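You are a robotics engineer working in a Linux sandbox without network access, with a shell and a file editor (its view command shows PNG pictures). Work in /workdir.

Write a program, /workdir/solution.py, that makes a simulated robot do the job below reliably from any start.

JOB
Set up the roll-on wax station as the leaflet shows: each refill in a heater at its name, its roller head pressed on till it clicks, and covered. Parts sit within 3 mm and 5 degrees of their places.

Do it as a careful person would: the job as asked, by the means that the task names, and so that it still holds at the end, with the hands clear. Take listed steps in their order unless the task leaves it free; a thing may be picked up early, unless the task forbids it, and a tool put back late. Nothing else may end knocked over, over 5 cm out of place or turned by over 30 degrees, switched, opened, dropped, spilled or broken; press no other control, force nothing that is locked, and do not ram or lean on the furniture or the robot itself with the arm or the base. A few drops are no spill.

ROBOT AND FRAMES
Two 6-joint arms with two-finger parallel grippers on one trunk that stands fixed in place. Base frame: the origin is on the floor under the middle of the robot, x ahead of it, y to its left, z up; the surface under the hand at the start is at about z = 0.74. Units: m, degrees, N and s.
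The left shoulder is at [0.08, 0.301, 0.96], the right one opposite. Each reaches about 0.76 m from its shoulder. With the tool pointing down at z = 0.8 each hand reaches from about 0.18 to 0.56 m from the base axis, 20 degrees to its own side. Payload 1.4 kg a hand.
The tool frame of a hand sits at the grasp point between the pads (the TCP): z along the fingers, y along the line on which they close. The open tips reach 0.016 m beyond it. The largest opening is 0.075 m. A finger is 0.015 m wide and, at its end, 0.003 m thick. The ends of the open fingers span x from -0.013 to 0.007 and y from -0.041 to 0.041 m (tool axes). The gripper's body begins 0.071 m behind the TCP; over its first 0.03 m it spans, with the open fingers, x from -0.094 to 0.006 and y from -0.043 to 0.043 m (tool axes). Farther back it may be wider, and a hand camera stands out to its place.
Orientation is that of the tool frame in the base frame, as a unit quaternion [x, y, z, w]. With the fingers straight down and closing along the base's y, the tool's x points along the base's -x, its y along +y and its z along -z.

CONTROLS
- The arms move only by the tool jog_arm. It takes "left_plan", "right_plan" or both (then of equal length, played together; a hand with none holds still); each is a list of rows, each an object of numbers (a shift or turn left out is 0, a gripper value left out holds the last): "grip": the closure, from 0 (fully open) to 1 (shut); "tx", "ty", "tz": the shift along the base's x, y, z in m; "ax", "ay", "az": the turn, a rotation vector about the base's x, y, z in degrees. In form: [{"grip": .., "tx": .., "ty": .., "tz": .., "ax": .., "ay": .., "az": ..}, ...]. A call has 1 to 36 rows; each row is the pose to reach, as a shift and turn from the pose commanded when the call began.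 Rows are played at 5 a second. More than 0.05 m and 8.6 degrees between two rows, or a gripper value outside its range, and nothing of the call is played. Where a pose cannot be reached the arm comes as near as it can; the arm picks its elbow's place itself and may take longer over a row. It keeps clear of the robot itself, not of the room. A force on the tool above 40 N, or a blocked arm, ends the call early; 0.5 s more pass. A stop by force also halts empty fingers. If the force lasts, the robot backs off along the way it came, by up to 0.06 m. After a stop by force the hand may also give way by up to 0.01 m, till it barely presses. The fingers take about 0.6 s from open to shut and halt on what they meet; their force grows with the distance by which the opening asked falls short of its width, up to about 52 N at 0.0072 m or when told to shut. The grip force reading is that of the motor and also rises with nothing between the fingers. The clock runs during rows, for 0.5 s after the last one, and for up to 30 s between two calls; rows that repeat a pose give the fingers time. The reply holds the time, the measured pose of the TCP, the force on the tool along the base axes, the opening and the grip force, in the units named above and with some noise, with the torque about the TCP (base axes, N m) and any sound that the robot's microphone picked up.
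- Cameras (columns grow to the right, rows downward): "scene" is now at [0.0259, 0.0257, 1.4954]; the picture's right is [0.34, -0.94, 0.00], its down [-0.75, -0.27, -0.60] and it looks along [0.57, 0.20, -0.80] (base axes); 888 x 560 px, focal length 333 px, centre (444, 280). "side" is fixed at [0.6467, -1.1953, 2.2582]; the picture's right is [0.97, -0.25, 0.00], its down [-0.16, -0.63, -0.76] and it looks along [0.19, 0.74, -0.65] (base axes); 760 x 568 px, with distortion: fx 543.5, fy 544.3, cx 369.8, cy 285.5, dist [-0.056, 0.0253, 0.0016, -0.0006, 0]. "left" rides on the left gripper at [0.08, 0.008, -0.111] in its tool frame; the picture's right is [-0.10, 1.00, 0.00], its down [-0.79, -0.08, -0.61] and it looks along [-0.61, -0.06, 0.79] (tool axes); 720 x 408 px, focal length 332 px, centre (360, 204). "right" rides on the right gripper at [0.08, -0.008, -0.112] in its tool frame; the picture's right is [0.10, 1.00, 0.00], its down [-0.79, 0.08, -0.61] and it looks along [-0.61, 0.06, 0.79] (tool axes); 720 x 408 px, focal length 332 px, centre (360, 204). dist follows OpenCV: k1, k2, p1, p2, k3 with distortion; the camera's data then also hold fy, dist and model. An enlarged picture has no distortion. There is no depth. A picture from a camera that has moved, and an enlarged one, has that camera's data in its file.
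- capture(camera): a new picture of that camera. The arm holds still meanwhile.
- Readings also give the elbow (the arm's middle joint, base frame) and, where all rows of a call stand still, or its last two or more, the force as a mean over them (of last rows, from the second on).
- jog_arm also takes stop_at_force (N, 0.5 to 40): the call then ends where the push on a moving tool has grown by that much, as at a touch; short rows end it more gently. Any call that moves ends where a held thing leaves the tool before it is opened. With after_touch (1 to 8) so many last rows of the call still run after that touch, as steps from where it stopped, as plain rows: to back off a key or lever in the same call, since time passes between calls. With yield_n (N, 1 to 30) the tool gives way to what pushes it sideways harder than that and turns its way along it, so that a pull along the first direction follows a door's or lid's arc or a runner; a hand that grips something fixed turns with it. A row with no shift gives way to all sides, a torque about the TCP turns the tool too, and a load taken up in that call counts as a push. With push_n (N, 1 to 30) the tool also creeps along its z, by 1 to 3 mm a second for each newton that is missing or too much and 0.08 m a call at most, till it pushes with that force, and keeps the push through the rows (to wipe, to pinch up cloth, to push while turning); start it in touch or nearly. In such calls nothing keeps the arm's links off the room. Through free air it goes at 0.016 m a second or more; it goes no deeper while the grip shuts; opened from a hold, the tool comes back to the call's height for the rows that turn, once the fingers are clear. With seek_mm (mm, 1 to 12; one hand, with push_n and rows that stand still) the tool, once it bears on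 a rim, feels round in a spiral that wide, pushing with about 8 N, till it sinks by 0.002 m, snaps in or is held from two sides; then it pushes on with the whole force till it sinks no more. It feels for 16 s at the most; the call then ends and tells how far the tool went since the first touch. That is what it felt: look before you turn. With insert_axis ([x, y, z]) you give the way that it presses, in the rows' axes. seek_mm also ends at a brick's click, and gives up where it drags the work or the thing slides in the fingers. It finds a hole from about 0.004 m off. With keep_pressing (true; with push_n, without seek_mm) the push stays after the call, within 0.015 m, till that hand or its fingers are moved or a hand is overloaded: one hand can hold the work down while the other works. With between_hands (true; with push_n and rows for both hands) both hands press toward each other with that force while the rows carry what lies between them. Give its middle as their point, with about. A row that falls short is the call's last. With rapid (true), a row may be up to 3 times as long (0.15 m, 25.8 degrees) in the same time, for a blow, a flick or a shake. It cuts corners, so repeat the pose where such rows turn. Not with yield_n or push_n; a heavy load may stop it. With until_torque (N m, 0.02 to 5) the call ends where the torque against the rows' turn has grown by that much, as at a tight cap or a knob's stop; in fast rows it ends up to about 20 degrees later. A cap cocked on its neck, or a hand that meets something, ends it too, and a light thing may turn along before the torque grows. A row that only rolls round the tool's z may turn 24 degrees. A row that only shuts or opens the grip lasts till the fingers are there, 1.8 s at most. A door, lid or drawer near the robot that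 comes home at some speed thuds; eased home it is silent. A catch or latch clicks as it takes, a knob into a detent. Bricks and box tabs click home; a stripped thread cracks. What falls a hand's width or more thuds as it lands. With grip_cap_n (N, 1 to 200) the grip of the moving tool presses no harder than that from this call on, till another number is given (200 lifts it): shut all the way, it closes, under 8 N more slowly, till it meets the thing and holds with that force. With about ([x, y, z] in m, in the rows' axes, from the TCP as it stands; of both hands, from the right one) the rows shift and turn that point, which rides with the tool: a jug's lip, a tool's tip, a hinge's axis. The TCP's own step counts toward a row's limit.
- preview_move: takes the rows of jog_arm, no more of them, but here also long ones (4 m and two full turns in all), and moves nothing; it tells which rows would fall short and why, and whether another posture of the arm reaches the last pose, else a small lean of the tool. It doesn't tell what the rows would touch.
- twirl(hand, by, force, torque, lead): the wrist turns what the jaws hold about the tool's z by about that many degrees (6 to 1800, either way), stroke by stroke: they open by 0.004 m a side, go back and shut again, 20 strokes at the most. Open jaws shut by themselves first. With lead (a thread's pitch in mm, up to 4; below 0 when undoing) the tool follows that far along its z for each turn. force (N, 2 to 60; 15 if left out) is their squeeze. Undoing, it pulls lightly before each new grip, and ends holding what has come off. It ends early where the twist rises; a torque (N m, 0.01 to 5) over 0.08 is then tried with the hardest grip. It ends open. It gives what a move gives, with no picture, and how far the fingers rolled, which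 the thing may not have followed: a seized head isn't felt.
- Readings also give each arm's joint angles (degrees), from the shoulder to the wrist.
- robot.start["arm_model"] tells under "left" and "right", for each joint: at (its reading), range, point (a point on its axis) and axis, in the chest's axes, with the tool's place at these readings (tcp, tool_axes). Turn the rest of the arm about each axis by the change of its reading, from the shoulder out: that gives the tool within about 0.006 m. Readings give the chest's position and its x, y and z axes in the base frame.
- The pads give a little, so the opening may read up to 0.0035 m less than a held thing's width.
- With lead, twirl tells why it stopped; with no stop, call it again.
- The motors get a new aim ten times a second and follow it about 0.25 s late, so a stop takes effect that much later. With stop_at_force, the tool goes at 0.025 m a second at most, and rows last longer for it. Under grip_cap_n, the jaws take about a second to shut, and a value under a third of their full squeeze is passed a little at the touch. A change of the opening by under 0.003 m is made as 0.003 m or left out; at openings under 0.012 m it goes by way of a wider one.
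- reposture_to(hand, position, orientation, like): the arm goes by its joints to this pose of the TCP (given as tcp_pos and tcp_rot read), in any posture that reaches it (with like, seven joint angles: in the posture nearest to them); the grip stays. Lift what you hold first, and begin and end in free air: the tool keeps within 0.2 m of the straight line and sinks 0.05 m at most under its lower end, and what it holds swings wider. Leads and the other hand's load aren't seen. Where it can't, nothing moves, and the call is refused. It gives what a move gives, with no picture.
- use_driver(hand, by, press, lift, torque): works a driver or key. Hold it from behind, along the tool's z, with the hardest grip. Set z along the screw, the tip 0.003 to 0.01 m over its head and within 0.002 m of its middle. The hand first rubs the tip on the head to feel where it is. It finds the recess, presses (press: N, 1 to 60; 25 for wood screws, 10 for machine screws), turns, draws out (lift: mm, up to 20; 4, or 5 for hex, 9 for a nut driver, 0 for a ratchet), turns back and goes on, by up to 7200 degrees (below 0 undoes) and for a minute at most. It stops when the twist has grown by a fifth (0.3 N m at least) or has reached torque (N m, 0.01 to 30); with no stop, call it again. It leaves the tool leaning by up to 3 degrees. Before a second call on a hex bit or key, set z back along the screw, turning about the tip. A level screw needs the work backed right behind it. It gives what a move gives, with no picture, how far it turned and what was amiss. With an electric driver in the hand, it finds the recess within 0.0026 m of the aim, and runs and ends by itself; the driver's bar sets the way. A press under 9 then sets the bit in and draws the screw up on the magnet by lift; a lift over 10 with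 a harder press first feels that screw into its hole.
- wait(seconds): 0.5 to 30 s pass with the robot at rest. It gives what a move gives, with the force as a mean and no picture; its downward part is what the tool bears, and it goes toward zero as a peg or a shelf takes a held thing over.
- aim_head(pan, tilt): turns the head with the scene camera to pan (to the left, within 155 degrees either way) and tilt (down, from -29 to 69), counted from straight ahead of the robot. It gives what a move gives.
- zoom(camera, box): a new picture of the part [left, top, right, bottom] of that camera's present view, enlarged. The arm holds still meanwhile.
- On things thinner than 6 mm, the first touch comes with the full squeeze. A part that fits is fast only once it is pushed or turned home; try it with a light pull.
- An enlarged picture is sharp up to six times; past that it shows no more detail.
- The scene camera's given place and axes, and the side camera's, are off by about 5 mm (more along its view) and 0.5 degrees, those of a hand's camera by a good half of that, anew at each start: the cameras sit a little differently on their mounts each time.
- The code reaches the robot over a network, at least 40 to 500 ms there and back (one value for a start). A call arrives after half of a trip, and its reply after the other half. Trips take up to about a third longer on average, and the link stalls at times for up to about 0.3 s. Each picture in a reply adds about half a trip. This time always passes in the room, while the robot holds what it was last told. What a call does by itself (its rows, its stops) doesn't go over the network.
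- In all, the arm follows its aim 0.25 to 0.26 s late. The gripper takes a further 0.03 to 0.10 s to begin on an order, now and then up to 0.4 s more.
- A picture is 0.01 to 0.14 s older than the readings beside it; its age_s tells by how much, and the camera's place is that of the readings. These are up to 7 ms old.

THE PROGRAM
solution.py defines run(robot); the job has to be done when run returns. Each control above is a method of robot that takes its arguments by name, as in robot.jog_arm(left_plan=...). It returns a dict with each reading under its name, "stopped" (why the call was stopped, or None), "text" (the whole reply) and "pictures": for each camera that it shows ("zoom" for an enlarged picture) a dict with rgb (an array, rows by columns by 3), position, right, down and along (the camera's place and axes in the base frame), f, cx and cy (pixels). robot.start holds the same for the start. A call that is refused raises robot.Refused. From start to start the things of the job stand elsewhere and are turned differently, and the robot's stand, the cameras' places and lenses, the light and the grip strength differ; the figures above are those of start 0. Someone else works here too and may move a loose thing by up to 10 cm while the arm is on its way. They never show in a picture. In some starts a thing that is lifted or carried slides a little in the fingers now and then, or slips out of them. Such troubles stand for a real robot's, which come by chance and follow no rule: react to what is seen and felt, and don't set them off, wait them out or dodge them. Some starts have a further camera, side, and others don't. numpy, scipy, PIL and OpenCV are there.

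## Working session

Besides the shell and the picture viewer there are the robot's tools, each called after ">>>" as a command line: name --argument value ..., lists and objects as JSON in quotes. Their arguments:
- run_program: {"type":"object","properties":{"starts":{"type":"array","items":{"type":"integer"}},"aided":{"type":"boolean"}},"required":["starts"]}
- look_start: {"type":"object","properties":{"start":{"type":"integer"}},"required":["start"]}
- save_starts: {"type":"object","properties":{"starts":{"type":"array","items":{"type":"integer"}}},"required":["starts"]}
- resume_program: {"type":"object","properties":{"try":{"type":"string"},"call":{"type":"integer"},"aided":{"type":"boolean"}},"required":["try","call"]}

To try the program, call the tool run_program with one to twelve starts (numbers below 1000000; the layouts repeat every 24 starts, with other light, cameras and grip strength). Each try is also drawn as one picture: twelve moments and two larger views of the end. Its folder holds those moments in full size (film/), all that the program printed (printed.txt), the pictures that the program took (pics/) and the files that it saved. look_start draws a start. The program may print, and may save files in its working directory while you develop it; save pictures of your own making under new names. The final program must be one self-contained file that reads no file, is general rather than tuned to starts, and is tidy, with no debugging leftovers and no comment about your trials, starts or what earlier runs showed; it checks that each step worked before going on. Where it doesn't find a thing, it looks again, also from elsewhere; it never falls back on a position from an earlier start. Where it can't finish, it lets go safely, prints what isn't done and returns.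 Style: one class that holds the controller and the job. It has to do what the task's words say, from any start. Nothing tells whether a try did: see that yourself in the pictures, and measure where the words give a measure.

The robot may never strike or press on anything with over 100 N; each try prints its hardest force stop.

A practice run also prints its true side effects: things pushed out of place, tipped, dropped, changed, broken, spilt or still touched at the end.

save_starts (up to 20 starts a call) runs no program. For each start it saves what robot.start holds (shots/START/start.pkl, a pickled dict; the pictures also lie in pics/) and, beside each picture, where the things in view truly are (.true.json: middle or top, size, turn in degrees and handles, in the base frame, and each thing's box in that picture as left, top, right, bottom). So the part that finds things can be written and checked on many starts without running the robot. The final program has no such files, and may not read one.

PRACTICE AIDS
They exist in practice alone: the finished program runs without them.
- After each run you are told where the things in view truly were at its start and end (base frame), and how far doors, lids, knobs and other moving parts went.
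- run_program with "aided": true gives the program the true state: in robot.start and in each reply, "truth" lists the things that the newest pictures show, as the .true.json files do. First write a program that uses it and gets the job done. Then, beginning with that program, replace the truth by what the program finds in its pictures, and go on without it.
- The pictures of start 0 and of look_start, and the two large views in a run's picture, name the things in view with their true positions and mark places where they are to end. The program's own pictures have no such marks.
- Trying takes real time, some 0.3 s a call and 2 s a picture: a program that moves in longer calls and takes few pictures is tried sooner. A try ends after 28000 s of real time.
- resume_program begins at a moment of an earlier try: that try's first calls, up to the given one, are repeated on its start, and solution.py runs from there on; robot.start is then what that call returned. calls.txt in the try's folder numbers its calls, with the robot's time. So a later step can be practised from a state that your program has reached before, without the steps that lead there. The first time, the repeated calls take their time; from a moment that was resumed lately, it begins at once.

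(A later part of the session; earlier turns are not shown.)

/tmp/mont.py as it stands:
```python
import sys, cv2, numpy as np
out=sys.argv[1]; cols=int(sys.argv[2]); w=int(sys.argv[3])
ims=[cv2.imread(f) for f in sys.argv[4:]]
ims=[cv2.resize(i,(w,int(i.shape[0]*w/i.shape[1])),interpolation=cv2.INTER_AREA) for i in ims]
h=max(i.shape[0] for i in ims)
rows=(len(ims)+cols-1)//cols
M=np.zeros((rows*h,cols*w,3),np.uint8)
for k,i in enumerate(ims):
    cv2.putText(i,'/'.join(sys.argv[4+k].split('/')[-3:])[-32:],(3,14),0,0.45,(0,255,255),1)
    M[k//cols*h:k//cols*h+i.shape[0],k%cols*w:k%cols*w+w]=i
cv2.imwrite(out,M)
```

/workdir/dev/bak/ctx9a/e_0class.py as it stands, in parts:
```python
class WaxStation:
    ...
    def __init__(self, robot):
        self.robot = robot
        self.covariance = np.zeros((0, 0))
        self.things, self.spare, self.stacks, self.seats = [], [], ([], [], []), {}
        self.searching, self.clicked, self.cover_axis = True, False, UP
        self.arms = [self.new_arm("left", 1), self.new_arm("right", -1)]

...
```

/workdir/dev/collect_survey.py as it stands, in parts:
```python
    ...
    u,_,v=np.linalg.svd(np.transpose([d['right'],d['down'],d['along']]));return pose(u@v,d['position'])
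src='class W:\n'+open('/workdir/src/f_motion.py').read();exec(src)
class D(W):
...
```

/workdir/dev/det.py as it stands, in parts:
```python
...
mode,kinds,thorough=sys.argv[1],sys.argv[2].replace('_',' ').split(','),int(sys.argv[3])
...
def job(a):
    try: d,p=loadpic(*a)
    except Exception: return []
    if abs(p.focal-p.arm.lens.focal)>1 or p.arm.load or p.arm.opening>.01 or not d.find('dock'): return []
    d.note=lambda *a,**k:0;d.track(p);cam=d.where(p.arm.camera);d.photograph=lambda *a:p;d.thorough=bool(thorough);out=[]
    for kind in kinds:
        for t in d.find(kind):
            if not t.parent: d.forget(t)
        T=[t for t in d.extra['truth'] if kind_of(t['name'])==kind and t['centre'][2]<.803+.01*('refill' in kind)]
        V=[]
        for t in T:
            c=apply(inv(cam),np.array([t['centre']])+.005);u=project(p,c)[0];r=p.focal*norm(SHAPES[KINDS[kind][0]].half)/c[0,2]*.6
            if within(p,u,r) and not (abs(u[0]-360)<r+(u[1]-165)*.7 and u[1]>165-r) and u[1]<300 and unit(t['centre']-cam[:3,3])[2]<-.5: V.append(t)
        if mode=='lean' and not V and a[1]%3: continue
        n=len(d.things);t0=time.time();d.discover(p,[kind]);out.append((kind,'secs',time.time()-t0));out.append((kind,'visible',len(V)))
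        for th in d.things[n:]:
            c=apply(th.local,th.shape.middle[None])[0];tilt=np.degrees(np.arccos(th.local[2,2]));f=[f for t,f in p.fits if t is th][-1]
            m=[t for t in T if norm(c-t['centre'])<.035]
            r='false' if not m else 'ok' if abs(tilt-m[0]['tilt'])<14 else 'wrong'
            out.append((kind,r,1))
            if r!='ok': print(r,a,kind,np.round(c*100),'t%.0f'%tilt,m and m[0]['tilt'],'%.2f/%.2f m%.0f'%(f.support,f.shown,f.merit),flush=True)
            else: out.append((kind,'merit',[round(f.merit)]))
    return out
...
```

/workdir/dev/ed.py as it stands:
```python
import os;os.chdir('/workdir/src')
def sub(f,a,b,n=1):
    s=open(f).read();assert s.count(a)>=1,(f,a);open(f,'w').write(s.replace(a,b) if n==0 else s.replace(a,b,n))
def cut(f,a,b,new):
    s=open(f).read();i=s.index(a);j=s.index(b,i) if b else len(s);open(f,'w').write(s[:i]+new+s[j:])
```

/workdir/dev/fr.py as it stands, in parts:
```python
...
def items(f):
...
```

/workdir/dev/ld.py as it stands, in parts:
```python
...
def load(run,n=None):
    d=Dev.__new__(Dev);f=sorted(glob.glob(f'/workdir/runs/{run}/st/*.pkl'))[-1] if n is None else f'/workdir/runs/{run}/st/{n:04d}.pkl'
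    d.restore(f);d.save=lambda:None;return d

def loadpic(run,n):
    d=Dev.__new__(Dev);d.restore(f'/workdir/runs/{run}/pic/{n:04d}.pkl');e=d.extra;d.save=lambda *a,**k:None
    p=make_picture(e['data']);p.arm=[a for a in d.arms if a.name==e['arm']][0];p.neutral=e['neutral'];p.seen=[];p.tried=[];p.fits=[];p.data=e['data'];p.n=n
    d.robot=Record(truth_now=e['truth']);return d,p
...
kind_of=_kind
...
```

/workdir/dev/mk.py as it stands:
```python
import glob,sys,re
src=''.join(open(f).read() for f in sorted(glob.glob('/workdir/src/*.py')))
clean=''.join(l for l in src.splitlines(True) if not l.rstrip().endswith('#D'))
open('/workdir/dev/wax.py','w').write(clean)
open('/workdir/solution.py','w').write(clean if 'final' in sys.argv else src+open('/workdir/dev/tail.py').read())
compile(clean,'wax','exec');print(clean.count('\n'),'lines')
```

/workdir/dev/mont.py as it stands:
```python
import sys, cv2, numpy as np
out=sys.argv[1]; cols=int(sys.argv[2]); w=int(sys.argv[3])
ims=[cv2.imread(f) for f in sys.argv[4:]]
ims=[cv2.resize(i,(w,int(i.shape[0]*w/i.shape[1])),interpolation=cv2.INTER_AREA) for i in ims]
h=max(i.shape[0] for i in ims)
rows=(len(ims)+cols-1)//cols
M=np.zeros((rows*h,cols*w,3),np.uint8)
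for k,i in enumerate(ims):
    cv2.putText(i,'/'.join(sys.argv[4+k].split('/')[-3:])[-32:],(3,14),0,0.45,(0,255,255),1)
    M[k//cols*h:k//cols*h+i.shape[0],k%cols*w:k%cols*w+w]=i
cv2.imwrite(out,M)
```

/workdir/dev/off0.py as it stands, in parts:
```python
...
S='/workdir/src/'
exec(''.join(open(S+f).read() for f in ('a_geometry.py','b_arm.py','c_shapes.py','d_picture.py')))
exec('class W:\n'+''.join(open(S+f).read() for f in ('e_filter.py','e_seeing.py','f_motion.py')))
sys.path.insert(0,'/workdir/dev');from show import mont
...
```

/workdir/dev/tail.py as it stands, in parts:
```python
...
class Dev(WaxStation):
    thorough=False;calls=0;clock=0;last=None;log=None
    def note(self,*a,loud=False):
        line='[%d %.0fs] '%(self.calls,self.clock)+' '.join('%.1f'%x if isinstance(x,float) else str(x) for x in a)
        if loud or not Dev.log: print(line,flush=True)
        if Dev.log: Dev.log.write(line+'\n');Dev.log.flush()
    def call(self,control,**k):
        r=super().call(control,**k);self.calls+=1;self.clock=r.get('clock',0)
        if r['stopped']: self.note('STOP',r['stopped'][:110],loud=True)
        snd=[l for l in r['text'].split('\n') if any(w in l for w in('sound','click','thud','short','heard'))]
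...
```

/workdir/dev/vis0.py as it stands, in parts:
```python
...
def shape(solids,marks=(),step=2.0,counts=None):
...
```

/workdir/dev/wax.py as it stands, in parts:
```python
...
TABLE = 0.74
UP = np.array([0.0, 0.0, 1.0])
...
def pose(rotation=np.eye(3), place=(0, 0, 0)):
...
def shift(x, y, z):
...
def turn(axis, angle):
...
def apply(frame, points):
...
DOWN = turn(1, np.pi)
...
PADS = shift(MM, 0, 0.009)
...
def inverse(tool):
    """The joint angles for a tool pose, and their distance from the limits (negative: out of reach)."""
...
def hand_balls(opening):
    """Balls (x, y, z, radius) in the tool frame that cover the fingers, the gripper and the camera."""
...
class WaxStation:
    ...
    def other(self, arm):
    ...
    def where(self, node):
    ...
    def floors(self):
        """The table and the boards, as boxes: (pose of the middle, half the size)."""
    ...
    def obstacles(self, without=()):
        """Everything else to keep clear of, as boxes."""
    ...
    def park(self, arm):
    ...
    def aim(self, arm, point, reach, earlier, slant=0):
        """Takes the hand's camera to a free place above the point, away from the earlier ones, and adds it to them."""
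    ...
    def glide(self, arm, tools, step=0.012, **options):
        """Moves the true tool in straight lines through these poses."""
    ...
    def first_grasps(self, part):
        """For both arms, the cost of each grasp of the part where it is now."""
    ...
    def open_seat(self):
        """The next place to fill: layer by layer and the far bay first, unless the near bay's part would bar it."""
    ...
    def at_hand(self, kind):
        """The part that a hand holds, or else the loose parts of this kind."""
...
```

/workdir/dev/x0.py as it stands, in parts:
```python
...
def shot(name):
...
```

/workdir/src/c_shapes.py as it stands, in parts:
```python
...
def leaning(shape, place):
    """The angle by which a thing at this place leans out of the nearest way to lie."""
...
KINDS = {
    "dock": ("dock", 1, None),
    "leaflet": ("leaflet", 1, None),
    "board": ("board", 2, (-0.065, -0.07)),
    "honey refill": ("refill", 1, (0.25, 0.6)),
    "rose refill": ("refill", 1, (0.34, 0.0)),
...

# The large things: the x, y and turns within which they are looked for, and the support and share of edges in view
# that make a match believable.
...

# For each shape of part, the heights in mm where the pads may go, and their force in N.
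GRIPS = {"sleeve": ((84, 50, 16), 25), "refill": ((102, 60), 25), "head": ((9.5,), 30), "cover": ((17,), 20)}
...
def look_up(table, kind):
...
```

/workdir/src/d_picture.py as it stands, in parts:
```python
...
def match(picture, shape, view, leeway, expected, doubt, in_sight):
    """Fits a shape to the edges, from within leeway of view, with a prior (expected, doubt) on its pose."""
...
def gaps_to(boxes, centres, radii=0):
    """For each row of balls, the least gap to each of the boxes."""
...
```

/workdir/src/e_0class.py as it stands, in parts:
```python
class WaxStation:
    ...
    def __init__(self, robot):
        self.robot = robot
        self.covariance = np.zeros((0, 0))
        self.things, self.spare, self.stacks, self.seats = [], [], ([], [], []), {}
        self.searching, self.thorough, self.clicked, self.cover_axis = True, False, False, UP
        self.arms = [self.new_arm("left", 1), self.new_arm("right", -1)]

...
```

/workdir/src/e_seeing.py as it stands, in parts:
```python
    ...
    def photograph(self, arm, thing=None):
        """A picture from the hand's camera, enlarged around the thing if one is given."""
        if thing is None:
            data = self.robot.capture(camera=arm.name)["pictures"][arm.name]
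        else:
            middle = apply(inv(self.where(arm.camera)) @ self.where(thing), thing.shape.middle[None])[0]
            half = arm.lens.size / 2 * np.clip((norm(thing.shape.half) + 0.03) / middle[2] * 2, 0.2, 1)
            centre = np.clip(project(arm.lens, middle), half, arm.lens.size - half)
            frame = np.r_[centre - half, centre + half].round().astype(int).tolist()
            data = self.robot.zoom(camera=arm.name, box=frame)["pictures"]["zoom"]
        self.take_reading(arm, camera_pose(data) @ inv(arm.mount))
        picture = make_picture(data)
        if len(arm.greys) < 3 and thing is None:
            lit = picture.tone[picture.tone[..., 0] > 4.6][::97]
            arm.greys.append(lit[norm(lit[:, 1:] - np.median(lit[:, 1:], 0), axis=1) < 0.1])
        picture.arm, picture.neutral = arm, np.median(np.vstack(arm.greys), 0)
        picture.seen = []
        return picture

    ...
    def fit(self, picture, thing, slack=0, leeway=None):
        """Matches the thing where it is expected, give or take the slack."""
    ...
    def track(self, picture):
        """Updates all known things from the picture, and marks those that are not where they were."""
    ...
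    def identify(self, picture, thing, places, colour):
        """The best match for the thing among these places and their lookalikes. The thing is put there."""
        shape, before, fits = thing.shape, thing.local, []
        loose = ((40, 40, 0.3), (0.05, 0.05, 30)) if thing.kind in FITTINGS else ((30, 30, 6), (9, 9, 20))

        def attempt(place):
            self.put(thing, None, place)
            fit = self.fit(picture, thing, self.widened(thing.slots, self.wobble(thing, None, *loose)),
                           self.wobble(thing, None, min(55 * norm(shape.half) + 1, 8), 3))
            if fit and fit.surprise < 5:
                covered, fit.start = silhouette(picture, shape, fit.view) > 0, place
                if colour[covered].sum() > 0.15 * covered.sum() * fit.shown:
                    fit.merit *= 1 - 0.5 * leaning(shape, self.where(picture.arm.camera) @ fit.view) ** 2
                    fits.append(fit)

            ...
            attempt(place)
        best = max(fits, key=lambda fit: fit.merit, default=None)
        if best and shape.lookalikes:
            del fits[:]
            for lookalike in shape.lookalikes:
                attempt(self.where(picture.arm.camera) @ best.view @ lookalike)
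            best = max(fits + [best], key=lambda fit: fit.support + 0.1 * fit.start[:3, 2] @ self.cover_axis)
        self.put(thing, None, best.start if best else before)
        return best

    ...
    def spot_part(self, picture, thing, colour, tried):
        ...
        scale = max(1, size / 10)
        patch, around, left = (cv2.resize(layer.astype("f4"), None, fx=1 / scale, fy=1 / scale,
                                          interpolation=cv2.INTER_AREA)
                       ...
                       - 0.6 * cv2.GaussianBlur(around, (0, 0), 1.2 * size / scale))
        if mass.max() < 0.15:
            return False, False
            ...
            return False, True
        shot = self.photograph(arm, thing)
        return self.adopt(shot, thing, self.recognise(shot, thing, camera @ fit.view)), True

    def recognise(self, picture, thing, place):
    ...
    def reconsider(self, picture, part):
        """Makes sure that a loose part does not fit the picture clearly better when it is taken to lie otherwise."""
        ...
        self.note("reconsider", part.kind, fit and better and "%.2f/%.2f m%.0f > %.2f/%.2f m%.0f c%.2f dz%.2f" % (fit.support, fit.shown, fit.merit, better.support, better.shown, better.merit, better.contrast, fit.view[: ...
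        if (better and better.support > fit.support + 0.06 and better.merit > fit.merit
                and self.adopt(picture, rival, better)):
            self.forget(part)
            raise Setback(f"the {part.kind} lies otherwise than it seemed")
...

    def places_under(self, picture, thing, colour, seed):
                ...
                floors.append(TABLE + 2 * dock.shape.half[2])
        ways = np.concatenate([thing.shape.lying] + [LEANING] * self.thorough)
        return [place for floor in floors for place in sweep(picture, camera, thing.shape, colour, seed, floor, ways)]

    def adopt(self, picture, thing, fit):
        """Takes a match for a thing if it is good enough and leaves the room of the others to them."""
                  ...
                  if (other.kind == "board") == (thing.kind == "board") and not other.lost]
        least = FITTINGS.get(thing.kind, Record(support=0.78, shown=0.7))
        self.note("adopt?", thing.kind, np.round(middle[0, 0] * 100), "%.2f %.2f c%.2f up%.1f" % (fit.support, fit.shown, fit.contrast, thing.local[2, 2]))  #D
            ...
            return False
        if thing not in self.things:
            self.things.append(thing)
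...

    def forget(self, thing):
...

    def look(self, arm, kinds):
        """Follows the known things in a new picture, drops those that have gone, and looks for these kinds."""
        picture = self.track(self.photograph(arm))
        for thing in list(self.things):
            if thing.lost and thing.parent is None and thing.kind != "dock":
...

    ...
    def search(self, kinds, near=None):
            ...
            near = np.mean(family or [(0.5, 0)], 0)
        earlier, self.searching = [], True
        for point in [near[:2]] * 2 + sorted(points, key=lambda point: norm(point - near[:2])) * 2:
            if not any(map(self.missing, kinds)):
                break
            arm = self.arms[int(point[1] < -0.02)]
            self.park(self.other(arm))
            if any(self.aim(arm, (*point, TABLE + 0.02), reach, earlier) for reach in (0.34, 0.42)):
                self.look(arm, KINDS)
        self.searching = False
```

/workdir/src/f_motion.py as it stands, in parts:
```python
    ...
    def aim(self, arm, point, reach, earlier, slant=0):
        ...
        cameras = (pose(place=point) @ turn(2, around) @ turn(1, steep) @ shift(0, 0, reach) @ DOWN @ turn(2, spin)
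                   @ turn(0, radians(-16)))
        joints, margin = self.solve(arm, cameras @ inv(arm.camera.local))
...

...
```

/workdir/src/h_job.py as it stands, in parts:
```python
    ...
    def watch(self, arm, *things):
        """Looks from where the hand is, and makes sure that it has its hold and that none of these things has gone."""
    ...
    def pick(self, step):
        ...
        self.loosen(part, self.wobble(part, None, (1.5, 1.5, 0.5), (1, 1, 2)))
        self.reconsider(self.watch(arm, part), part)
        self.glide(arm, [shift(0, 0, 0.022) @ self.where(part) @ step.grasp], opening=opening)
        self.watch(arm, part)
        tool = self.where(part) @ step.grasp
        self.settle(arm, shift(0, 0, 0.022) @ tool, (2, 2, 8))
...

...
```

```bash
cd /workdir; export OMP_NUM_THREADS=1; python3 - <<'E'
exec(open('dev/ed.py').read())
cut('e_seeing.py','''        patch, around, left = (cv2''','''        if mass.max() < 0.15''','''        edges = norm(np.gradient(picture.tone[..., 0]), axis=0) > 0.03
        layers = [colour * picture.open, colour, edges & picture.open, picture.open & (tried == 0)]
        layers = cv2.resize(np.dstack(layers).astype("f4"), None, fx=1 / scale, fy=1 / scale,
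                            interpolation=cv2.INTER_AREA)
        patch, _, busy, _ = cv2.split(cv2.GaussianBlur(layers, (0, 0), 0.4 * size / scale,
                                                       borderType=cv2.BORDER_CONSTANT))
        around = cv2.GaussianBlur(layers[..., 1], (0, 0), 1.2 * size / scale)
        mass = layers[..., 3] * (patch - 0.4 * around) * np.minimum(busy / 0.15, 1)
''')
sub('e_seeing.py','if mass.max() < 0.15','if mass.max() < 0.12')
sub('f_motion.py','turn(0, radians(-16))','turn(0, radians(-18))')
E
python3 dev/mk.py;  time timeout 560 python3 dev/det.py survey sleeve,wide_head 0
```

```text
1890 lines
false ('028_start1', 8) wide head [74.  2. 76.] t128 [] 0.85/1.00 m67
false ('028_start10', 16) wide head [ 77. -20.  75.] t130 [] 0.81/1.00 m69
false ('028_start10', 33) wide head [69. 41. 76.] t121 [] 0.98/1.00 m112
false ('028_start6', 22) wide head [ 74. -17.  76.] t132 [] 0.81/1.00 m68
wrong ('028_start8', 33) wide head [ 43. -28.  76.] t143 108 0.99/1.00 m115
false ('028_start9', 35) wide head [50. 22. 76.] t157 [] 0.86/1.00 m76
false ('030_start50', 21) wide head [54. 31. 77.] t104 [] 0.86/0.93 m82
false ('028_start9', 44) wide head [64. 37. 76.] t164 [] 0.80/0.89 m54
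false ('030_start51', 10) wide head [76. 24. 76.] t83 [] 0.81/1.00 m59
false ('030_start51', 17) wide head [32. 28. 76.] t155 [] 0.80/1.00 m59
false ('030_start51', 29) sleeve [ 29. -23.  77.] t81 [] 0.79/1.00 m70
wrong ('030_start57', 34) wide head [ 45. -34.  76.] t122 108 0.84/1.00 m76
false ('030_start58', 37) wide head [75. 26. 74.] t133 [] 0.79/0.98 m64
sleeve {'secs': 247, 'visible': 100, 'ok': 103, 'merit': [50, 75, 76, 77, 79, 80], 'false': 1}
wide head {'secs': 414, 'visible': 20, 'false': 10, 'ok': 11, 'merit': [95, 104, 106, 110, 113, 114], 'wrong': 2}
real	5m44.155s
user	11m0.786s
sys	0m17.962s
```

```bash
cd /workdir; export OMP_NUM_THREADS=1; time timeout 560 python3 dev/det.py lean sleeve 1;  time timeout 300 python3 dev/det.py survey cover,rose_refill,narrow_head 0
```

```text
false ('030_start56', 203) sleeve [37. 39. 80.] t142 [] 0.83/1.00 m41
false ('030_start56', 288) sleeve [55. 22. 81.] t136 [] 0.94/0.77 m35
false ('030_start56', 495) sleeve [ 34. -28.  80.] t95 [] 0.87/0.71 m33
sleeve {'secs': 384, 'visible': 32, 'ok': 20, 'merit': [87, 93, 93, 95, 97, 100], 'false': 3}
wrong ('028_start1', 24) cover [40. 22. 77.] t86 0 0.93/1.00 m40
wrong ('028_start11', 8) cover [44. 28. 77.] t78 0 0.89/1.00 m57
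wrong ('028_start11', 38) narrow head [ 43. -31.  76.] t126 108 0.92/1.00 m137
wrong ('028_start6', 44) narrow head [ 47. -43.  75.] t140 108 0.87/1.00 m102
wrong ('028_start8', 8) cover [45. 41. 77.] t84 0 0.86/1.00 m36
wrong ('028_start8', 13) cover [45. 42. 76.] t94 0 0.84/1.00 m-7
false ('028_start8', 24) cover [25. -6. 77.] t90 [] 0.84/1.00 m67
wrong ('030_start53', 10) cover [54. 30. 77.] t74 0 0.87/1.00 m36
wrong ('030_start56', 8) cover [45. 41. 77.] t85 0 0.86/1.00 m36
wrong ('030_start56', 16) cover [46. 42. 76.] t94 0 0.88/1.00 m-9
wrong ('030_start56', 26) cover [48. 34. 77.] t80 0 0.81/1.00 m30
false ('030_start56', 28) cover [ 25. -19.  76.] t23 [] 0.81/1.00 m38
cover {'secs': 207, 'visible': 118, 'ok': 92, 'merit': [27, 38, 39, 39, 40, 41], 'wrong': 8, 'false': 2}
rose refill {'secs': 34, 'visible': 15, 'ok': 14, 'merit': [61, 64, 70, 72, 75, 79]}
narrow head {'secs': 116, 'visible': 25, 'ok': 21, 'merit': [85, 87, 89, 91, 96, 102], 'wrong': 2}
real	3m38.587s
user	7m2.099s
sys	0m1.566s

real	3m19.615s
user	6m22.810s
sys	0m5.877s
```

```bash
cd /workdir; export OMP_NUM_THREADS=1; python3 - <<'E'
exec(open('dev/ed.py').read())
sub('e_seeing.py','''                    fit.merit *= 1 - 0.5 * leaning(shape, self.where(picture.arm.camera) @ fit.view) ** 2
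''','')
sub('e_seeing.py','''        shape, before, fits = thing.shape, thing.local, []
''','''        shape, before, camera, fits = thing.shape, thing.local, self.where(picture.arm.camera), []
''')
sub('e_seeing.py','''        best = max(fits, key=lambda fit: fit.merit, default=None)
''','''        best = max(fits, key=lambda fit: fit.merit * (1 - 0.5 * leaning(shape, camera @ fit.view) ** 2), default=None)
''')
sub('e_seeing.py','attempt(self.where(picture.arm.camera) @ best.view @ lookalike)','attempt(camera @ best.view @ lookalike)')
sub('e_seeing.py','''            best = max(fits + [best], key=lambda fit: fit.support + 0.1 * fit.start[:3, 2] @ self.cover_axis)
''','''            axis = self.cover_axis if thing.kind == "cover" else 0.3 * UP
            best = max(fits + [best], key=lambda fit: fit.support + 0.1 * fit.start[:3, 2] @ axis)
''')
cut('e_seeing.py','''        least = FITTINGS.get(''','''        if thing not in self.things''','''        least = look_up(PROOF, thing.kind)
        self.note("adopt?", thing.kind, np.round(middle[0, 0] * 100), "%.2f %.2f c%.2f up%.1f m%.0f" % (fit.support, fit.shown, fit.contrast, thing.local[2, 2], fit.merit))  #D
        if (fit.support < least.support - 0.07 * thing.lost or fit.shown < least.shown - 0.4 * thing.lost
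                or fit.contrast < least.contrast or fit.merit < least.merit or (gaps_to(others, middle) < 0.005).any()):
            return False
''')
cut('c_shapes.py','# The large things:','# For each shape of part','''# The large things, with the x, y and turns within which they are looked for.
FITTINGS = {
    "dock": Record(x=(0.3, 0.72), y=(-0.4, 0.4), yaw=(0, 360)),
    "leaflet": Record(x=(0.58, 0.85), y=(-0.45, 0.45), yaw=(-125, -55)),
    "board": Record(x=(0.3, 0.72), y=(-0.6, 0.6), yaw=(0, 180)),
}

# What makes a match believable: how well the picture backs the model's edges, the share of these that is in view,
# how much better it backs them than lines beside them, and how many edge points that amounts to.
PROOF = {
    "dock": Record(support=0.88, shown=0.75, contrast=-1, merit=0),
    "leaflet": Record(support=0.8, shown=0.45, contrast=-1, merit=0),
    "board": Record(support=0.72, shown=0.5, contrast=-1, merit=0),
    "sleeve": Record(support=0.78, shown=0.7, contrast=0.33, merit=48),
    "refill": Record(support=0.78, shown=0.7, contrast=0.33, merit=30),
    "wide head": Record(support=0.78, shown=0.7, contrast=0.33, merit=68),
    "head": Record(support=0.76, shown=0.7, contrast=0.3, merit=40),
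    "cover": Record(support=0.78, shown=0.7, contrast=0.33, merit=20),
}

''')
cut('e_seeing.py','''        earlier, self.searching = [], True
''',None,'''        earlier, self.searching = [], True
        for point in [near[:2]] * 3 + sorted(points, key=lambda point: norm(point - near[:2])) * 2:
            if not any(map(self.missing, kinds)):
                break
            arm = self.arms[int(point[1] < -0.02)]
            self.park(self.other(arm))
            if any(self.aim(arm, (*point, TABLE + 0.03), reach, earlier, 20) for reach in (0.34, 0.42)):
                self.look(arm, KINDS, thorough=len(earlier) > 1)
        self.searching = False

''')
sub('e_seeing.py','''    def look(self, arm, kinds):
        """Follows the known things in a new picture, drops those that have gone, and looks for these kinds."""
        picture = self.track(self.photograph(arm))
''','''    def look(self, arm, kinds, thorough=False):
        """Follows the known things in a new picture, drops those that have gone, and looks for these kinds.

        A thorough look also finds parts that lean on something.
        """
        picture = self.track(self.photograph(arm))
        picture.thorough = thorough
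''')
sub('e_seeing.py','''        picture.seen = []
''','''        picture.seen, picture.thorough = [], False
''')
sub('e_seeing.py','''        shot = self.photograph(arm, thing)
''','''        shot = self.photograph(arm, thing)
        shot.thorough = picture.thorough
''')
sub('e_seeing.py','* self.thorough','* picture.thorough')
sub('e_0class.py','self.searching, self.thorough, self.clicked, self.cover_axis = True, False, False, UP','self.searching, self.clicked, self.cover_axis = True, False, UP')
sub('../dev/tail.py','thorough=False;calls=0;clock=0;','calls=0;clock=0;')
sub('../dev/ld.py','p.seen=[];','p.seen=[];p.thorough=False;')
sub('../dev/det.py','d.thorough=','p.thorough=')
cut('e_seeing.py','''        if (better and better.support''','''            self.forget(part)''','''        if (better and better.support > fit.support + 0.05 and better.merit > fit.merit and fit.support < 0.86
                and self.adopt(picture, rival, better)):
''')
sub('h_job.py','''        self.reconsider(self.watch(arm, part), part)
        self.glide(arm, [shift(0, 0, 0.022) @ self.where(part) @ step.grasp], opening=opening)
        self.watch(arm, part)
''','''        picture = self.watch(arm, part)
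        self.reconsider(picture, part)
        self.glide(arm, [shift(0, 0, 0.022) @ self.where(part) @ step.grasp], opening=opening)
        part.lost = part not in picture.seen
        self.watch(arm, part)
''')
E
python3 dev/mk.py; cat dev/p1.py; grep "plan\|SETBACK" runs/030_start58/log.txt | tail -12 | cut -c1-130; ls runs/030_start58/st | tail -3
```

```text
1909 lines
import sys;sys.path.insert(0,'/workdir/dev')
from ld import *
exec(open('/workdir/dev/patch_old.py').read())
for a in sys.argv[1:]:
    run,n=a.split(':');d=patch(load(run,int(n)));seat=d.open_seat();part=d.at_hand(seat.kind)[0];print('==',a,seat.kind,untwist(d.where(part)).round(2).tolist(),'leaflet',[d.where(t)[:3,3].round(2).tolist() for t in d.find('leaflet')])
    holds=grasps(seat.kind);nz=len(holds.tools)//288;tilt=np.tile(np.arange(-180,180,5),4*nz);q=np.repeat(np.arange(4*nz),72)
    def show(c):
        for a in range(2):
            for k in range(4*nz):
                ok=np.isfinite(c[a])&(q==k)
                if ok.any(): print('  arm',a,'q',k,' '.join('%d:%.1f'%x for x in list(zip(tilt[ok],c[a][ok]))[::1+ok.sum()//10]))
    print('first');show(d.first_grasps(part))
    goal=d.where(seat.parent)@seat.local
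    t=time.time();f=d.last_grasps(seat)
    print('finish',goal[:3,3].round(3).tolist(),'%.1fs'%(time.time()-t));show(f)
    t=time.time()
    try: d.plan(d.at_hand(seat.kind),seat)
    except Setback as e: print('SETBACK',e)
    print('plan %.1fs'%(time.time()-t))
[273 562s] plan honey refill [ 55. -33.  75.] up 1.0 right FINAL cost 0.3 w25 tilt pick 15 put 15
[302 612s] plan narrow head [ 38. -40.  76.] up -0.3 right stage [39. -2. 76.] cost 4.3 w49 tilt pick -3 put -3
[321 649s] plan narrow head [39. -2. 76.] up -0.3 right stage [ 49. -50.  75.] cost 3.6 w49 tilt pick -38 put 42
[344 694s] plan narrow head [ 49. -50.  75.] up 1.0 right FINAL cost 0.9 w25 tilt pick 25 put 25
[355 722s] SETBACK the narrow head has slipped from the fingers
[364 734s] SETBACK no grasp brings the narrow head to its place
[366 743s] SETBACK no grasp brings the narrow head to its place
[368 750s] SETBACK no grasp brings the narrow head to its place
[370 756s] SETBACK no grasp brings the narrow head to its place
[372 763s] SETBACK no grasp brings the narrow head to its place
[374 770s] SETBACK no grasp brings the narrow head to its place
[376 776s] SETBACK no grasp brings the narrow head to its place
0372.pkl
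0374.pkl
0376.pkl
```

```bash
cd /workdir; export OMP_NUM_THREADS=1; python3 dev/p1.py 030_start58:364 | cut -c1-150 | head -6; cat > dev/seen2.py <<'E'
exec(open('/workdir/dev/ld.py').read())
import re,os
N=0
for r in sorted(sum([glob.glob(f'/workdir/runs/{g}/pic') for g in sys.argv[1:]],[])):
    run=r.split('/')[3];pics=sorted(int(x[:4]) for x in os.listdir(r))
    for l in open(f'/workdir/runs/{run}/log.txt'):
        m=re.match(r'\[(\d+) \d+s\] plan (.*?) \[(.*?)\]',l)
        if not m: continue
        o=[]
        for n in [x for x in pics if int(m[1])<x<int(m[1])+9][:2]:
            try: d,p=loadpic(run,n)
            except Exception: break
            at=np.array(m[3].split(),float)/100;parts=d.at_hand(m[2])
            if p.arm.load or not parts: break
            part=min(parts,key=lambda t:norm(t.local[:3,3]-at));d.track(p);f=[f for t,f in p.tried if t is part]
            o.append((part in p.seen,f and '%.2f/%.2f'%(f[-1].support,f[-1].shown)))
        N+=len(o)==2
        if len(o)==2 and not (o[0][0] and o[1][0]): print(run,l[:-1].split('] ')[0],m[2],l[-22:-1],o)
print(N)
E
(python3 dev/seen2.py '028*' '029_start[13]*' > /tmp/h1.txt &  python3 dev/seen2.py '029_start2*' '030*' > /tmp/h2.txt; wait); cat /tmp/h1.txt /tmp/h2.txt | cut -c1-170; python3 dev/mont.py /tmp/m.png 2 600 runs/030_start58/ov/036[34].jpg
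```

```text
== 030_start58:364 narrow head [0.71, -0.21, 0.76, 2.23, -0.61, 0.22] leaflet [[0.72, -0.06, 0.74]]
first
finish [0.563, -0.094, 0.878] 0.3s
  arm 0 q 3 55:2.1 65:2.5 75:3.2 85:5.3 95:8.0 105:11.5
  arm 1 q 0 25:0.8 30:0.9 35:1.0 40:1.2 45:1.4 50:2.7
SETBACK no grasp brings the narrow head to its place
88
030_start51 [272 529s wide head  tilt pick -19 put 22 [(False, '0.80/1.00'), (False, '0.60/1.00')]
030_start51 [458 882s cover 5 tilt pick 47 put 45 [(False, '0.26/0.92'), (True, '0.92/1.00')]
030_start57 [273 459s wide head  tilt pick -32 put 32 [(False, '0.89/1.00'), (True, '0.86/1.00')]
030_start57 [472 800s cover 5 tilt pick 49 put 50 [(True, '0.79/1.00'), (False, '0.32/0.91')]
144
```

View /tmp/m.png

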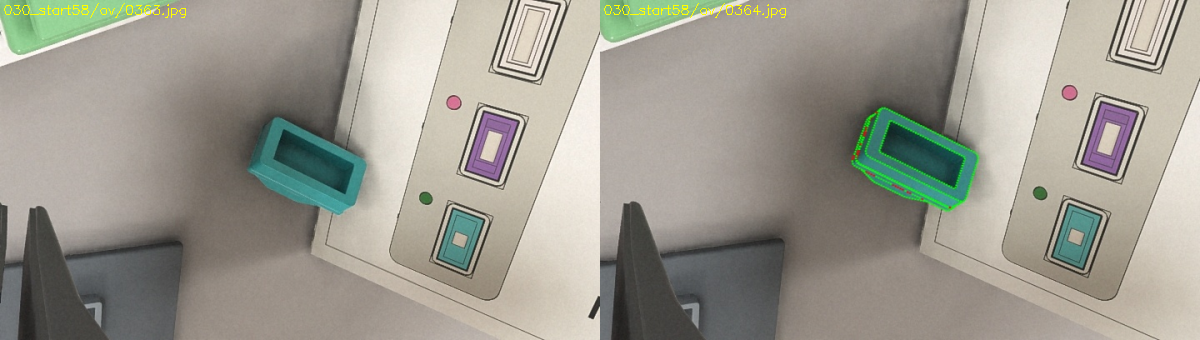

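```bash
cd /workdir; export OMP_NUM_THREADS=1; cat > dev/moved.py <<'E'
exec(open('/workdir/dev/ld.py').read());exec(open('/workdir/dev/patch_old.py').read())
import os,collections,multiprocessing as mp
TUMBLE=int(sys.argv[1])
runs='029_start24 029_start1 029_start26 029_start27 024_start4 029_start29 028_start6 029_start31 028_start8 028_start9 028_start10 028_start11'.split()
def job(run):
    rng=np.random.default_rng(len(run)+int(run.split('start')[1]));out=[];done=set()
    for f in sorted(os.listdir(f'/workdir/runs/{run}/st')):
        d=patch(load(run,int(f[:4])));d.note=lambda *a,**k:0;seat=d.open_seat()
        if not seat or (seat.bay,seat.kind) in done or any(a.load for a in d.arms) or not d.at_hand(seat.kind): continue
        if TUMBLE and 'sleeve' not in seat.kind and 'refill' not in seat.kind: continue
        done.add((seat.bay,seat.kind));part=d.at_hand(seat.kind)[0];home=part.local;S=part.shape
        for o in d.at_hand(seat.kind)[1:]: d.things.remove(o)
        for k in range(6+6*TUMBLE):
            a=rng.uniform(0,7);c=apply(home,S.middle[None])[0]+rng.uniform(.02 if TUMBLE else .04,.1)*np.array([np.cos(a),np.sin(a),0])
            R=turn(2,rng.uniform(0,7))@turn(0,np.pi/2) if TUMBLE else turn(2,rng.uniform(-.5,.5))@pose(home[:3,:3])
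            P=pose(place=c)@R@pose(place=-S.middle);P=shift(0,0,TABLE-apply(P,S.corners)[:,2].min())@P
            if gaps_to(d.floors()[1:],apply(P,S.skin)[None]).min()<0: P=shift(0,0,.008)@P
            if c[0]<.27 or gaps_to(d.obstacles([part]),apply(P,S.skin)[None]).min()<(.002 if TUMBLE else .008): continue
            part.local=P;cost=d.first_grasps(part).min()
            out.append((seat.kind.split()[-1],np.isfinite(cost)))
            if not np.isfinite(cost):
                g=[(round(1000*gaps_to([(d.where(t)@fr,h) for fr,h in t.shape.boxes],apply(P,S.skin)[None]).min()),t.kind) for t in d.things if t is not part and t.kind!='board']
                print(run[9:],seat.kind,np.round(c[:2]*100),'up%.1f'%P[2,2],min(g),flush=True)
    return out
print(sorted(collections.Counter(sum(mp.Pool(2).map(job,runs,1),[])).items()))
E
time python3 dev/moved.py 0 | sed 's/np.True_/ok/g;s/np.False_/NO/g'; python3 dev/moved.py 1 | sed 's/np.True_/ok/g;s/np.False_/NO/g'
```

```text
1 sleeve [74. 27.] up0.2 (46, 'leaflet')
10 rose refill [ 70. -41.] up1.0 (114, 'leaflet')
10 rose refill [ 70. -39.] up1.0 (101, 'leaflet')
[(('cover', ok), 216), (('head', ok), 191), (('refill', NO), 2), (('refill', ok), 166), (('sleeve', NO), 1), (('sleeve', ok), 169)]
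1 sleeve [71. 31.] up0.0 (90, 'leaflet')
1 sleeve [70. 32.] up0.0 (95, 'leaflet')
1 sleeve [73. 25.] up0.0 (27, 'leaflet')
1 sleeve [73. 27.] up0.0 (44, 'leaflet')
1 sleeve [68. 37.] up0.0 (1000, 'aloe refill')
1 sleeve [74. 25.] up0.0 (29, 'leaflet')
1 sleeve [68. 27.] up0.0 (54, 'leaflet')
1 sleeve [64. 35.] up0.0 (1000, 'aloe refill')
1 sleeve [69. 26.] up0.0 (46, 'leaflet')
1 sleeve [72. 40.] up0.0 (1000, 'aloe refill')
1 sleeve [68. 28.] up0.0 (70, 'leaflet')
1 sleeve [77. 32.] up0.0 (102, 'leaflet')
1 sleeve [74. 34.] up0.0 (118, 'leaflet')
1 sleeve [70. 25.] up0.0 (23, 'leaflet')
1 sleeve [76. 36.] up0.0 (130, 'leaflet')
1 sleeve [70. 31.] up0.0 (85, 'leaflet')
1 sleeve [67. 27.] up0.0 (57, 'leaflet')
1 sleeve [74. 24.] up0.0 (17, 'leaflet')
24 sleeve [64. 37.] up0.0 (5, 'leaflet')
24 rose refill [ 61. -24.] up0.0 (41, 'honey refill')
1 aloe refill [ 63. -44.] up0.0 (27, 'rose refill')
1 rose refill [ 60. -41.] up0.0 (43, 'honey refill')
1 honey refill [ 62. -32.] up0.0 (49, 'leaflet')
1 honey refill [ 63. -24.] up0.0 (44, 'leaflet')
1 honey refill [ 60. -29.] up0.0 (71, 'leaflet')
4 sleeve [64.  8.] up0.0 (4, 'leaflet')
4 sleeve [63.  1.] up0.0 (12, 'leaflet')
4 sleeve [65. 11.] up0.0 (9, 'leaflet')
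4 sleeve [63.  4.] up0.0 (23, 'leaflet')
4 honey refill [ 58. -34.] up0.0 (5, 'rose refill')
29 honey refill [ 65. -27.] up0.0 (43, 'rose refill')
29 honey refill [ 58. -27.] up0.0 (9, 'medium head')
29 aloe refill [ 65. -54.] up0.0 (66, 'wide head')
29 aloe refill [ 64. -44.] up0.0 (39, 'wide head')
6 sleeve [61. 16.] up0.0 (33, 'leaflet')
31 sleeve [67. 43.] up0.0 (1000, 'aloe refill')
31 sleeve [63. 45.] up0.0 (1000, 'aloe refill')
31 sleeve [58. 47.] up0.0 (1000, 'aloe refill')
31 sleeve [61. 39.] up0.0 (1000, 'aloe refill')
31 sleeve [63. 54.] up0.0 (1000, 'aloe refill')
31 sleeve [65. 45.] up0.0 (1000, 'aloe refill')
31 sleeve [65. 40.] up0.0 (1000, 'aloe refill')
31 sleeve [60. 45.] up0.0 (1000, 'aloe refill')
31 sleeve [66. 47.] up0.0 (1000, 'aloe refill')
31 sleeve [59. 47.] up0.0 (1000, 'aloe refill')
31 sleeve [66. 54.] up0.0 (1000, 'aloe refill')
31 aloe refill [ 64. -30.] up0.0 (37, 'rose refill')
31 aloe refill [ 67. -34.] up0.0 (47, 'rose refill')
31 aloe refill [ 59. -37.] up0.0 (16, 'rose refill')
31 honey refill [ 65. -19.] up0.0 (54, 'leaflet')
31 honey refill [53. -9.] up0.0 (4, 'dock')
8 sleeve [67. 49.] up0.0 (1000, 'aloe refill')
8 sleeve [68. 44.] up0.0 (1000, 'aloe refill')
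9 sleeve [70. 42.] up0.0 (131, 'leaflet')
9 sleeve [67. 46.] up0.0 (1000, 'aloe refill')
9 sleeve [65. 36.] up0.0 (77, 'cover')
9 sleeve [67. 43.] up0.0 (1000, 'aloe refill')
9 sleeve [71. 42.] up0.0 (121, 'leaflet')
9 sleeve [67. 35.] up0.0 (73, 'leaflet')
9 honey refill [ 68. -18.] up0.0 (43, 'leaflet')
9 honey refill [ 67. -13.] up0.0 (20, 'dock')
9 honey refill [ 65. -12.] up0.0 (11, 'dock')
9 rose refill [ 62. -22.] up0.0 (64, 'aloe refill')
9 aloe refill [ 72. -36.] up0.0 (130, 'leaflet')
9 aloe refill [ 69. -30.] up0.0 (87, 'leaflet')
9 aloe refill [ 65. -41.] up0.0 (1000, 'cover')
9 aloe refill [ 71. -36.] up0.0 (1000, 'cover')
10 sleeve [66. 29.] up0.0 (98, 'leaflet')
10 sleeve [67. 29.] up0.0 (92, 'leaflet')
10 sleeve [62. 21.] up0.0 (60, 'leaflet')
10 sleeve [70. 31.] up0.0 (107, 'leaflet')
10 sleeve [63. 16.] up0.0 (49, 'leaflet')
10 sleeve [71. 22.] up0.0 (22, 'leaflet')
10 sleeve [72. 19.] up0.0 (4, 'leaflet')
10 rose refill [ 65. -40.] up0.0 (51, 'honey refill')
10 rose refill [ 67. -39.] up0.0 (41, 'honey refill')
10 rose refill [ 69. -36.] up0.0 (43, 'honey refill')
10 rose refill [ 63. -40.] up0.0 (31, 'honey refill')
[(('refill', NO), 28), (('refill', ok), 256), (('sleeve', NO), 50), (('sleeve', ok), 299)]
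real	0m36.716s
user	1m5.328s
sys	0m1.645s
```

```bash
cd /workdir; export OMP_NUM_THREADS=1; cat > /tmp/a.py <<'E'
exec(open('/workdir/dev/ld.py').read())
r=np.arange(.3,.85,.005)
for z in (.76,.85):
  for roll in (0,45,90,115):
    o=[]
    for tilt in (0,10,20,30,45,60,75,90):
        T=shift(r,0,z-.96)@turn(1,radians(-tilt))@turn(2,radians(roll))@DOWN@inv(PADS);j,m=inverse(T);ok=m>radians(2)
        low=(apply(T[0],hand_balls(.03)[:,:3])[:,2]-hand_balls(.03)[:,3]).min()+.96-TABLE
        o.append('%d:%s%s'%(tilt,'%.3f'%r[ok].max() if ok.any() else '-','' if low>0 else '!'))
    print(z,'roll',roll,o)
o=[]
for side in (-60,-45,-30,-15,0,15,30,45,60):
    T=shift(r,0,.76-.96)@turn(2,radians(90))@turn(1,radians(side))@DOWN@inv(PADS);j,m=inverse(T);ok=m>radians(2);o.append('%d:%s'%(side,'%.3f'%r[ok].max() if ok.any() else '-'))
print(o)
E
python3 /tmp/a.py
```

```text
0.76 roll 0 ['0:0.480', '10:0.525', '20:0.570', '30:0.615', '45:0.675', '60:0.720!', '75:0.750!', '90:0.755!']
0.76 roll 45 ['0:0.495', '10:0.535', '20:0.580', '30:0.625', '45:0.680', '60:0.725', '75:0.750!', '90:0.750!']
0.76 roll 90 ['0:0.525', '10:0.570', '20:0.610', '30:0.650', '45:0.705', '60:0.740', '75:0.750!', '90:0.735!']
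0.76 roll 115 ['0:0.545', '10:0.590', '20:0.630', '30:0.670', '45:0.715', '60:0.745!', '75:0.750!', '90:0.730!']
0.85 roll 0 ['0:0.465', '10:0.510', '20:0.555', '30:0.600', '45:0.665', '60:0.720', '75:0.760', '90:0.775']
0.85 roll 45 ['0:0.475', '10:0.520', '20:0.565', '30:0.610', '45:0.675', '60:0.725', '75:0.760', '90:0.770']
0.85 roll 90 ['0:0.510', '10:0.550', '20:0.595', '30:0.640', '45:0.700', '60:0.745', '75:0.765', '90:0.765']
0.85 roll 115 ['0:0.525', '10:0.570', '20:0.615', '30:0.660', '45:0.715', '60:0.755', '75:0.770', '90:0.760']
['-60:-', '-45:0.505', '-30:0.520', '-15:0.525', '0:0.525', '15:0.515', '30:0.505', '45:0.480', '60:0.440']
```

```bash
cd /workdir; ls; ls src dev dev/bak; wc -l src/*; df -h . | tail -1
```

```text
dev
pics
runs
shots
solution.py
src
start0
dev:
__pycache__
bak
bundle.py
bundle2.py
collect_survey.py
depth.py
det.py
dim.json
drift.py
drops.py
ed.py
final.py
fkfit.py
fkfit2.py
fkfit3.py
fkfit4.py
fr.py
gripview.py
held.py
inhand.py
kinfit.py
lagfit.py
lagfit2.py
ld.py
lib0.py
ls.py
mk.py
mont.py
moved.py
moves.py
off0.py
off1.pkl
off1.py
off2.py
off3.py
off4.py
off5.py
off6.py
off7.py
off8.py
p1.py
p2.py
p3.py
p4.py
p5.py
p6.py
patch_old.py
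pl.py
press.py
ready.py
recon.py
resume.txt
roll.pkl
roll.py
seen2.py
show.py
slide.py
tail.py
tries.py
variants.py
vis0.py
wax.py
x0.py
x1.py
x2.py
x2h.py
x3.py
x4.py
x5.py
x6.py
xl.sh

dev/bak:
ctx4
ctx6a
ctx7a
ctx8a
ctx9a
final_031.py
offcentre

src:
a_geometry.py
b_arm.py
c_shapes.py
d_picture.py
e_0class.py
e_filter.py
e_seeing.py
f_motion.py
g_plan.py
h_job.py
i_insert.py
j_run.py
    88 src/a_geometry.py
   100 src/b_arm.py
   253 src/c_shapes.py
   248 src/d_picture.py
    22 src/e_0class.py
   100 src/e_filter.py
   360 src/e_seeing.py
   236 src/f_motion.py
   127 src/g_plan.py
    89 src/h_job.py
   113 src/i_insert.py
   192 src/j_run.py
  1928 total
/dev/vda        252G  8.5G   73G  11% /
```

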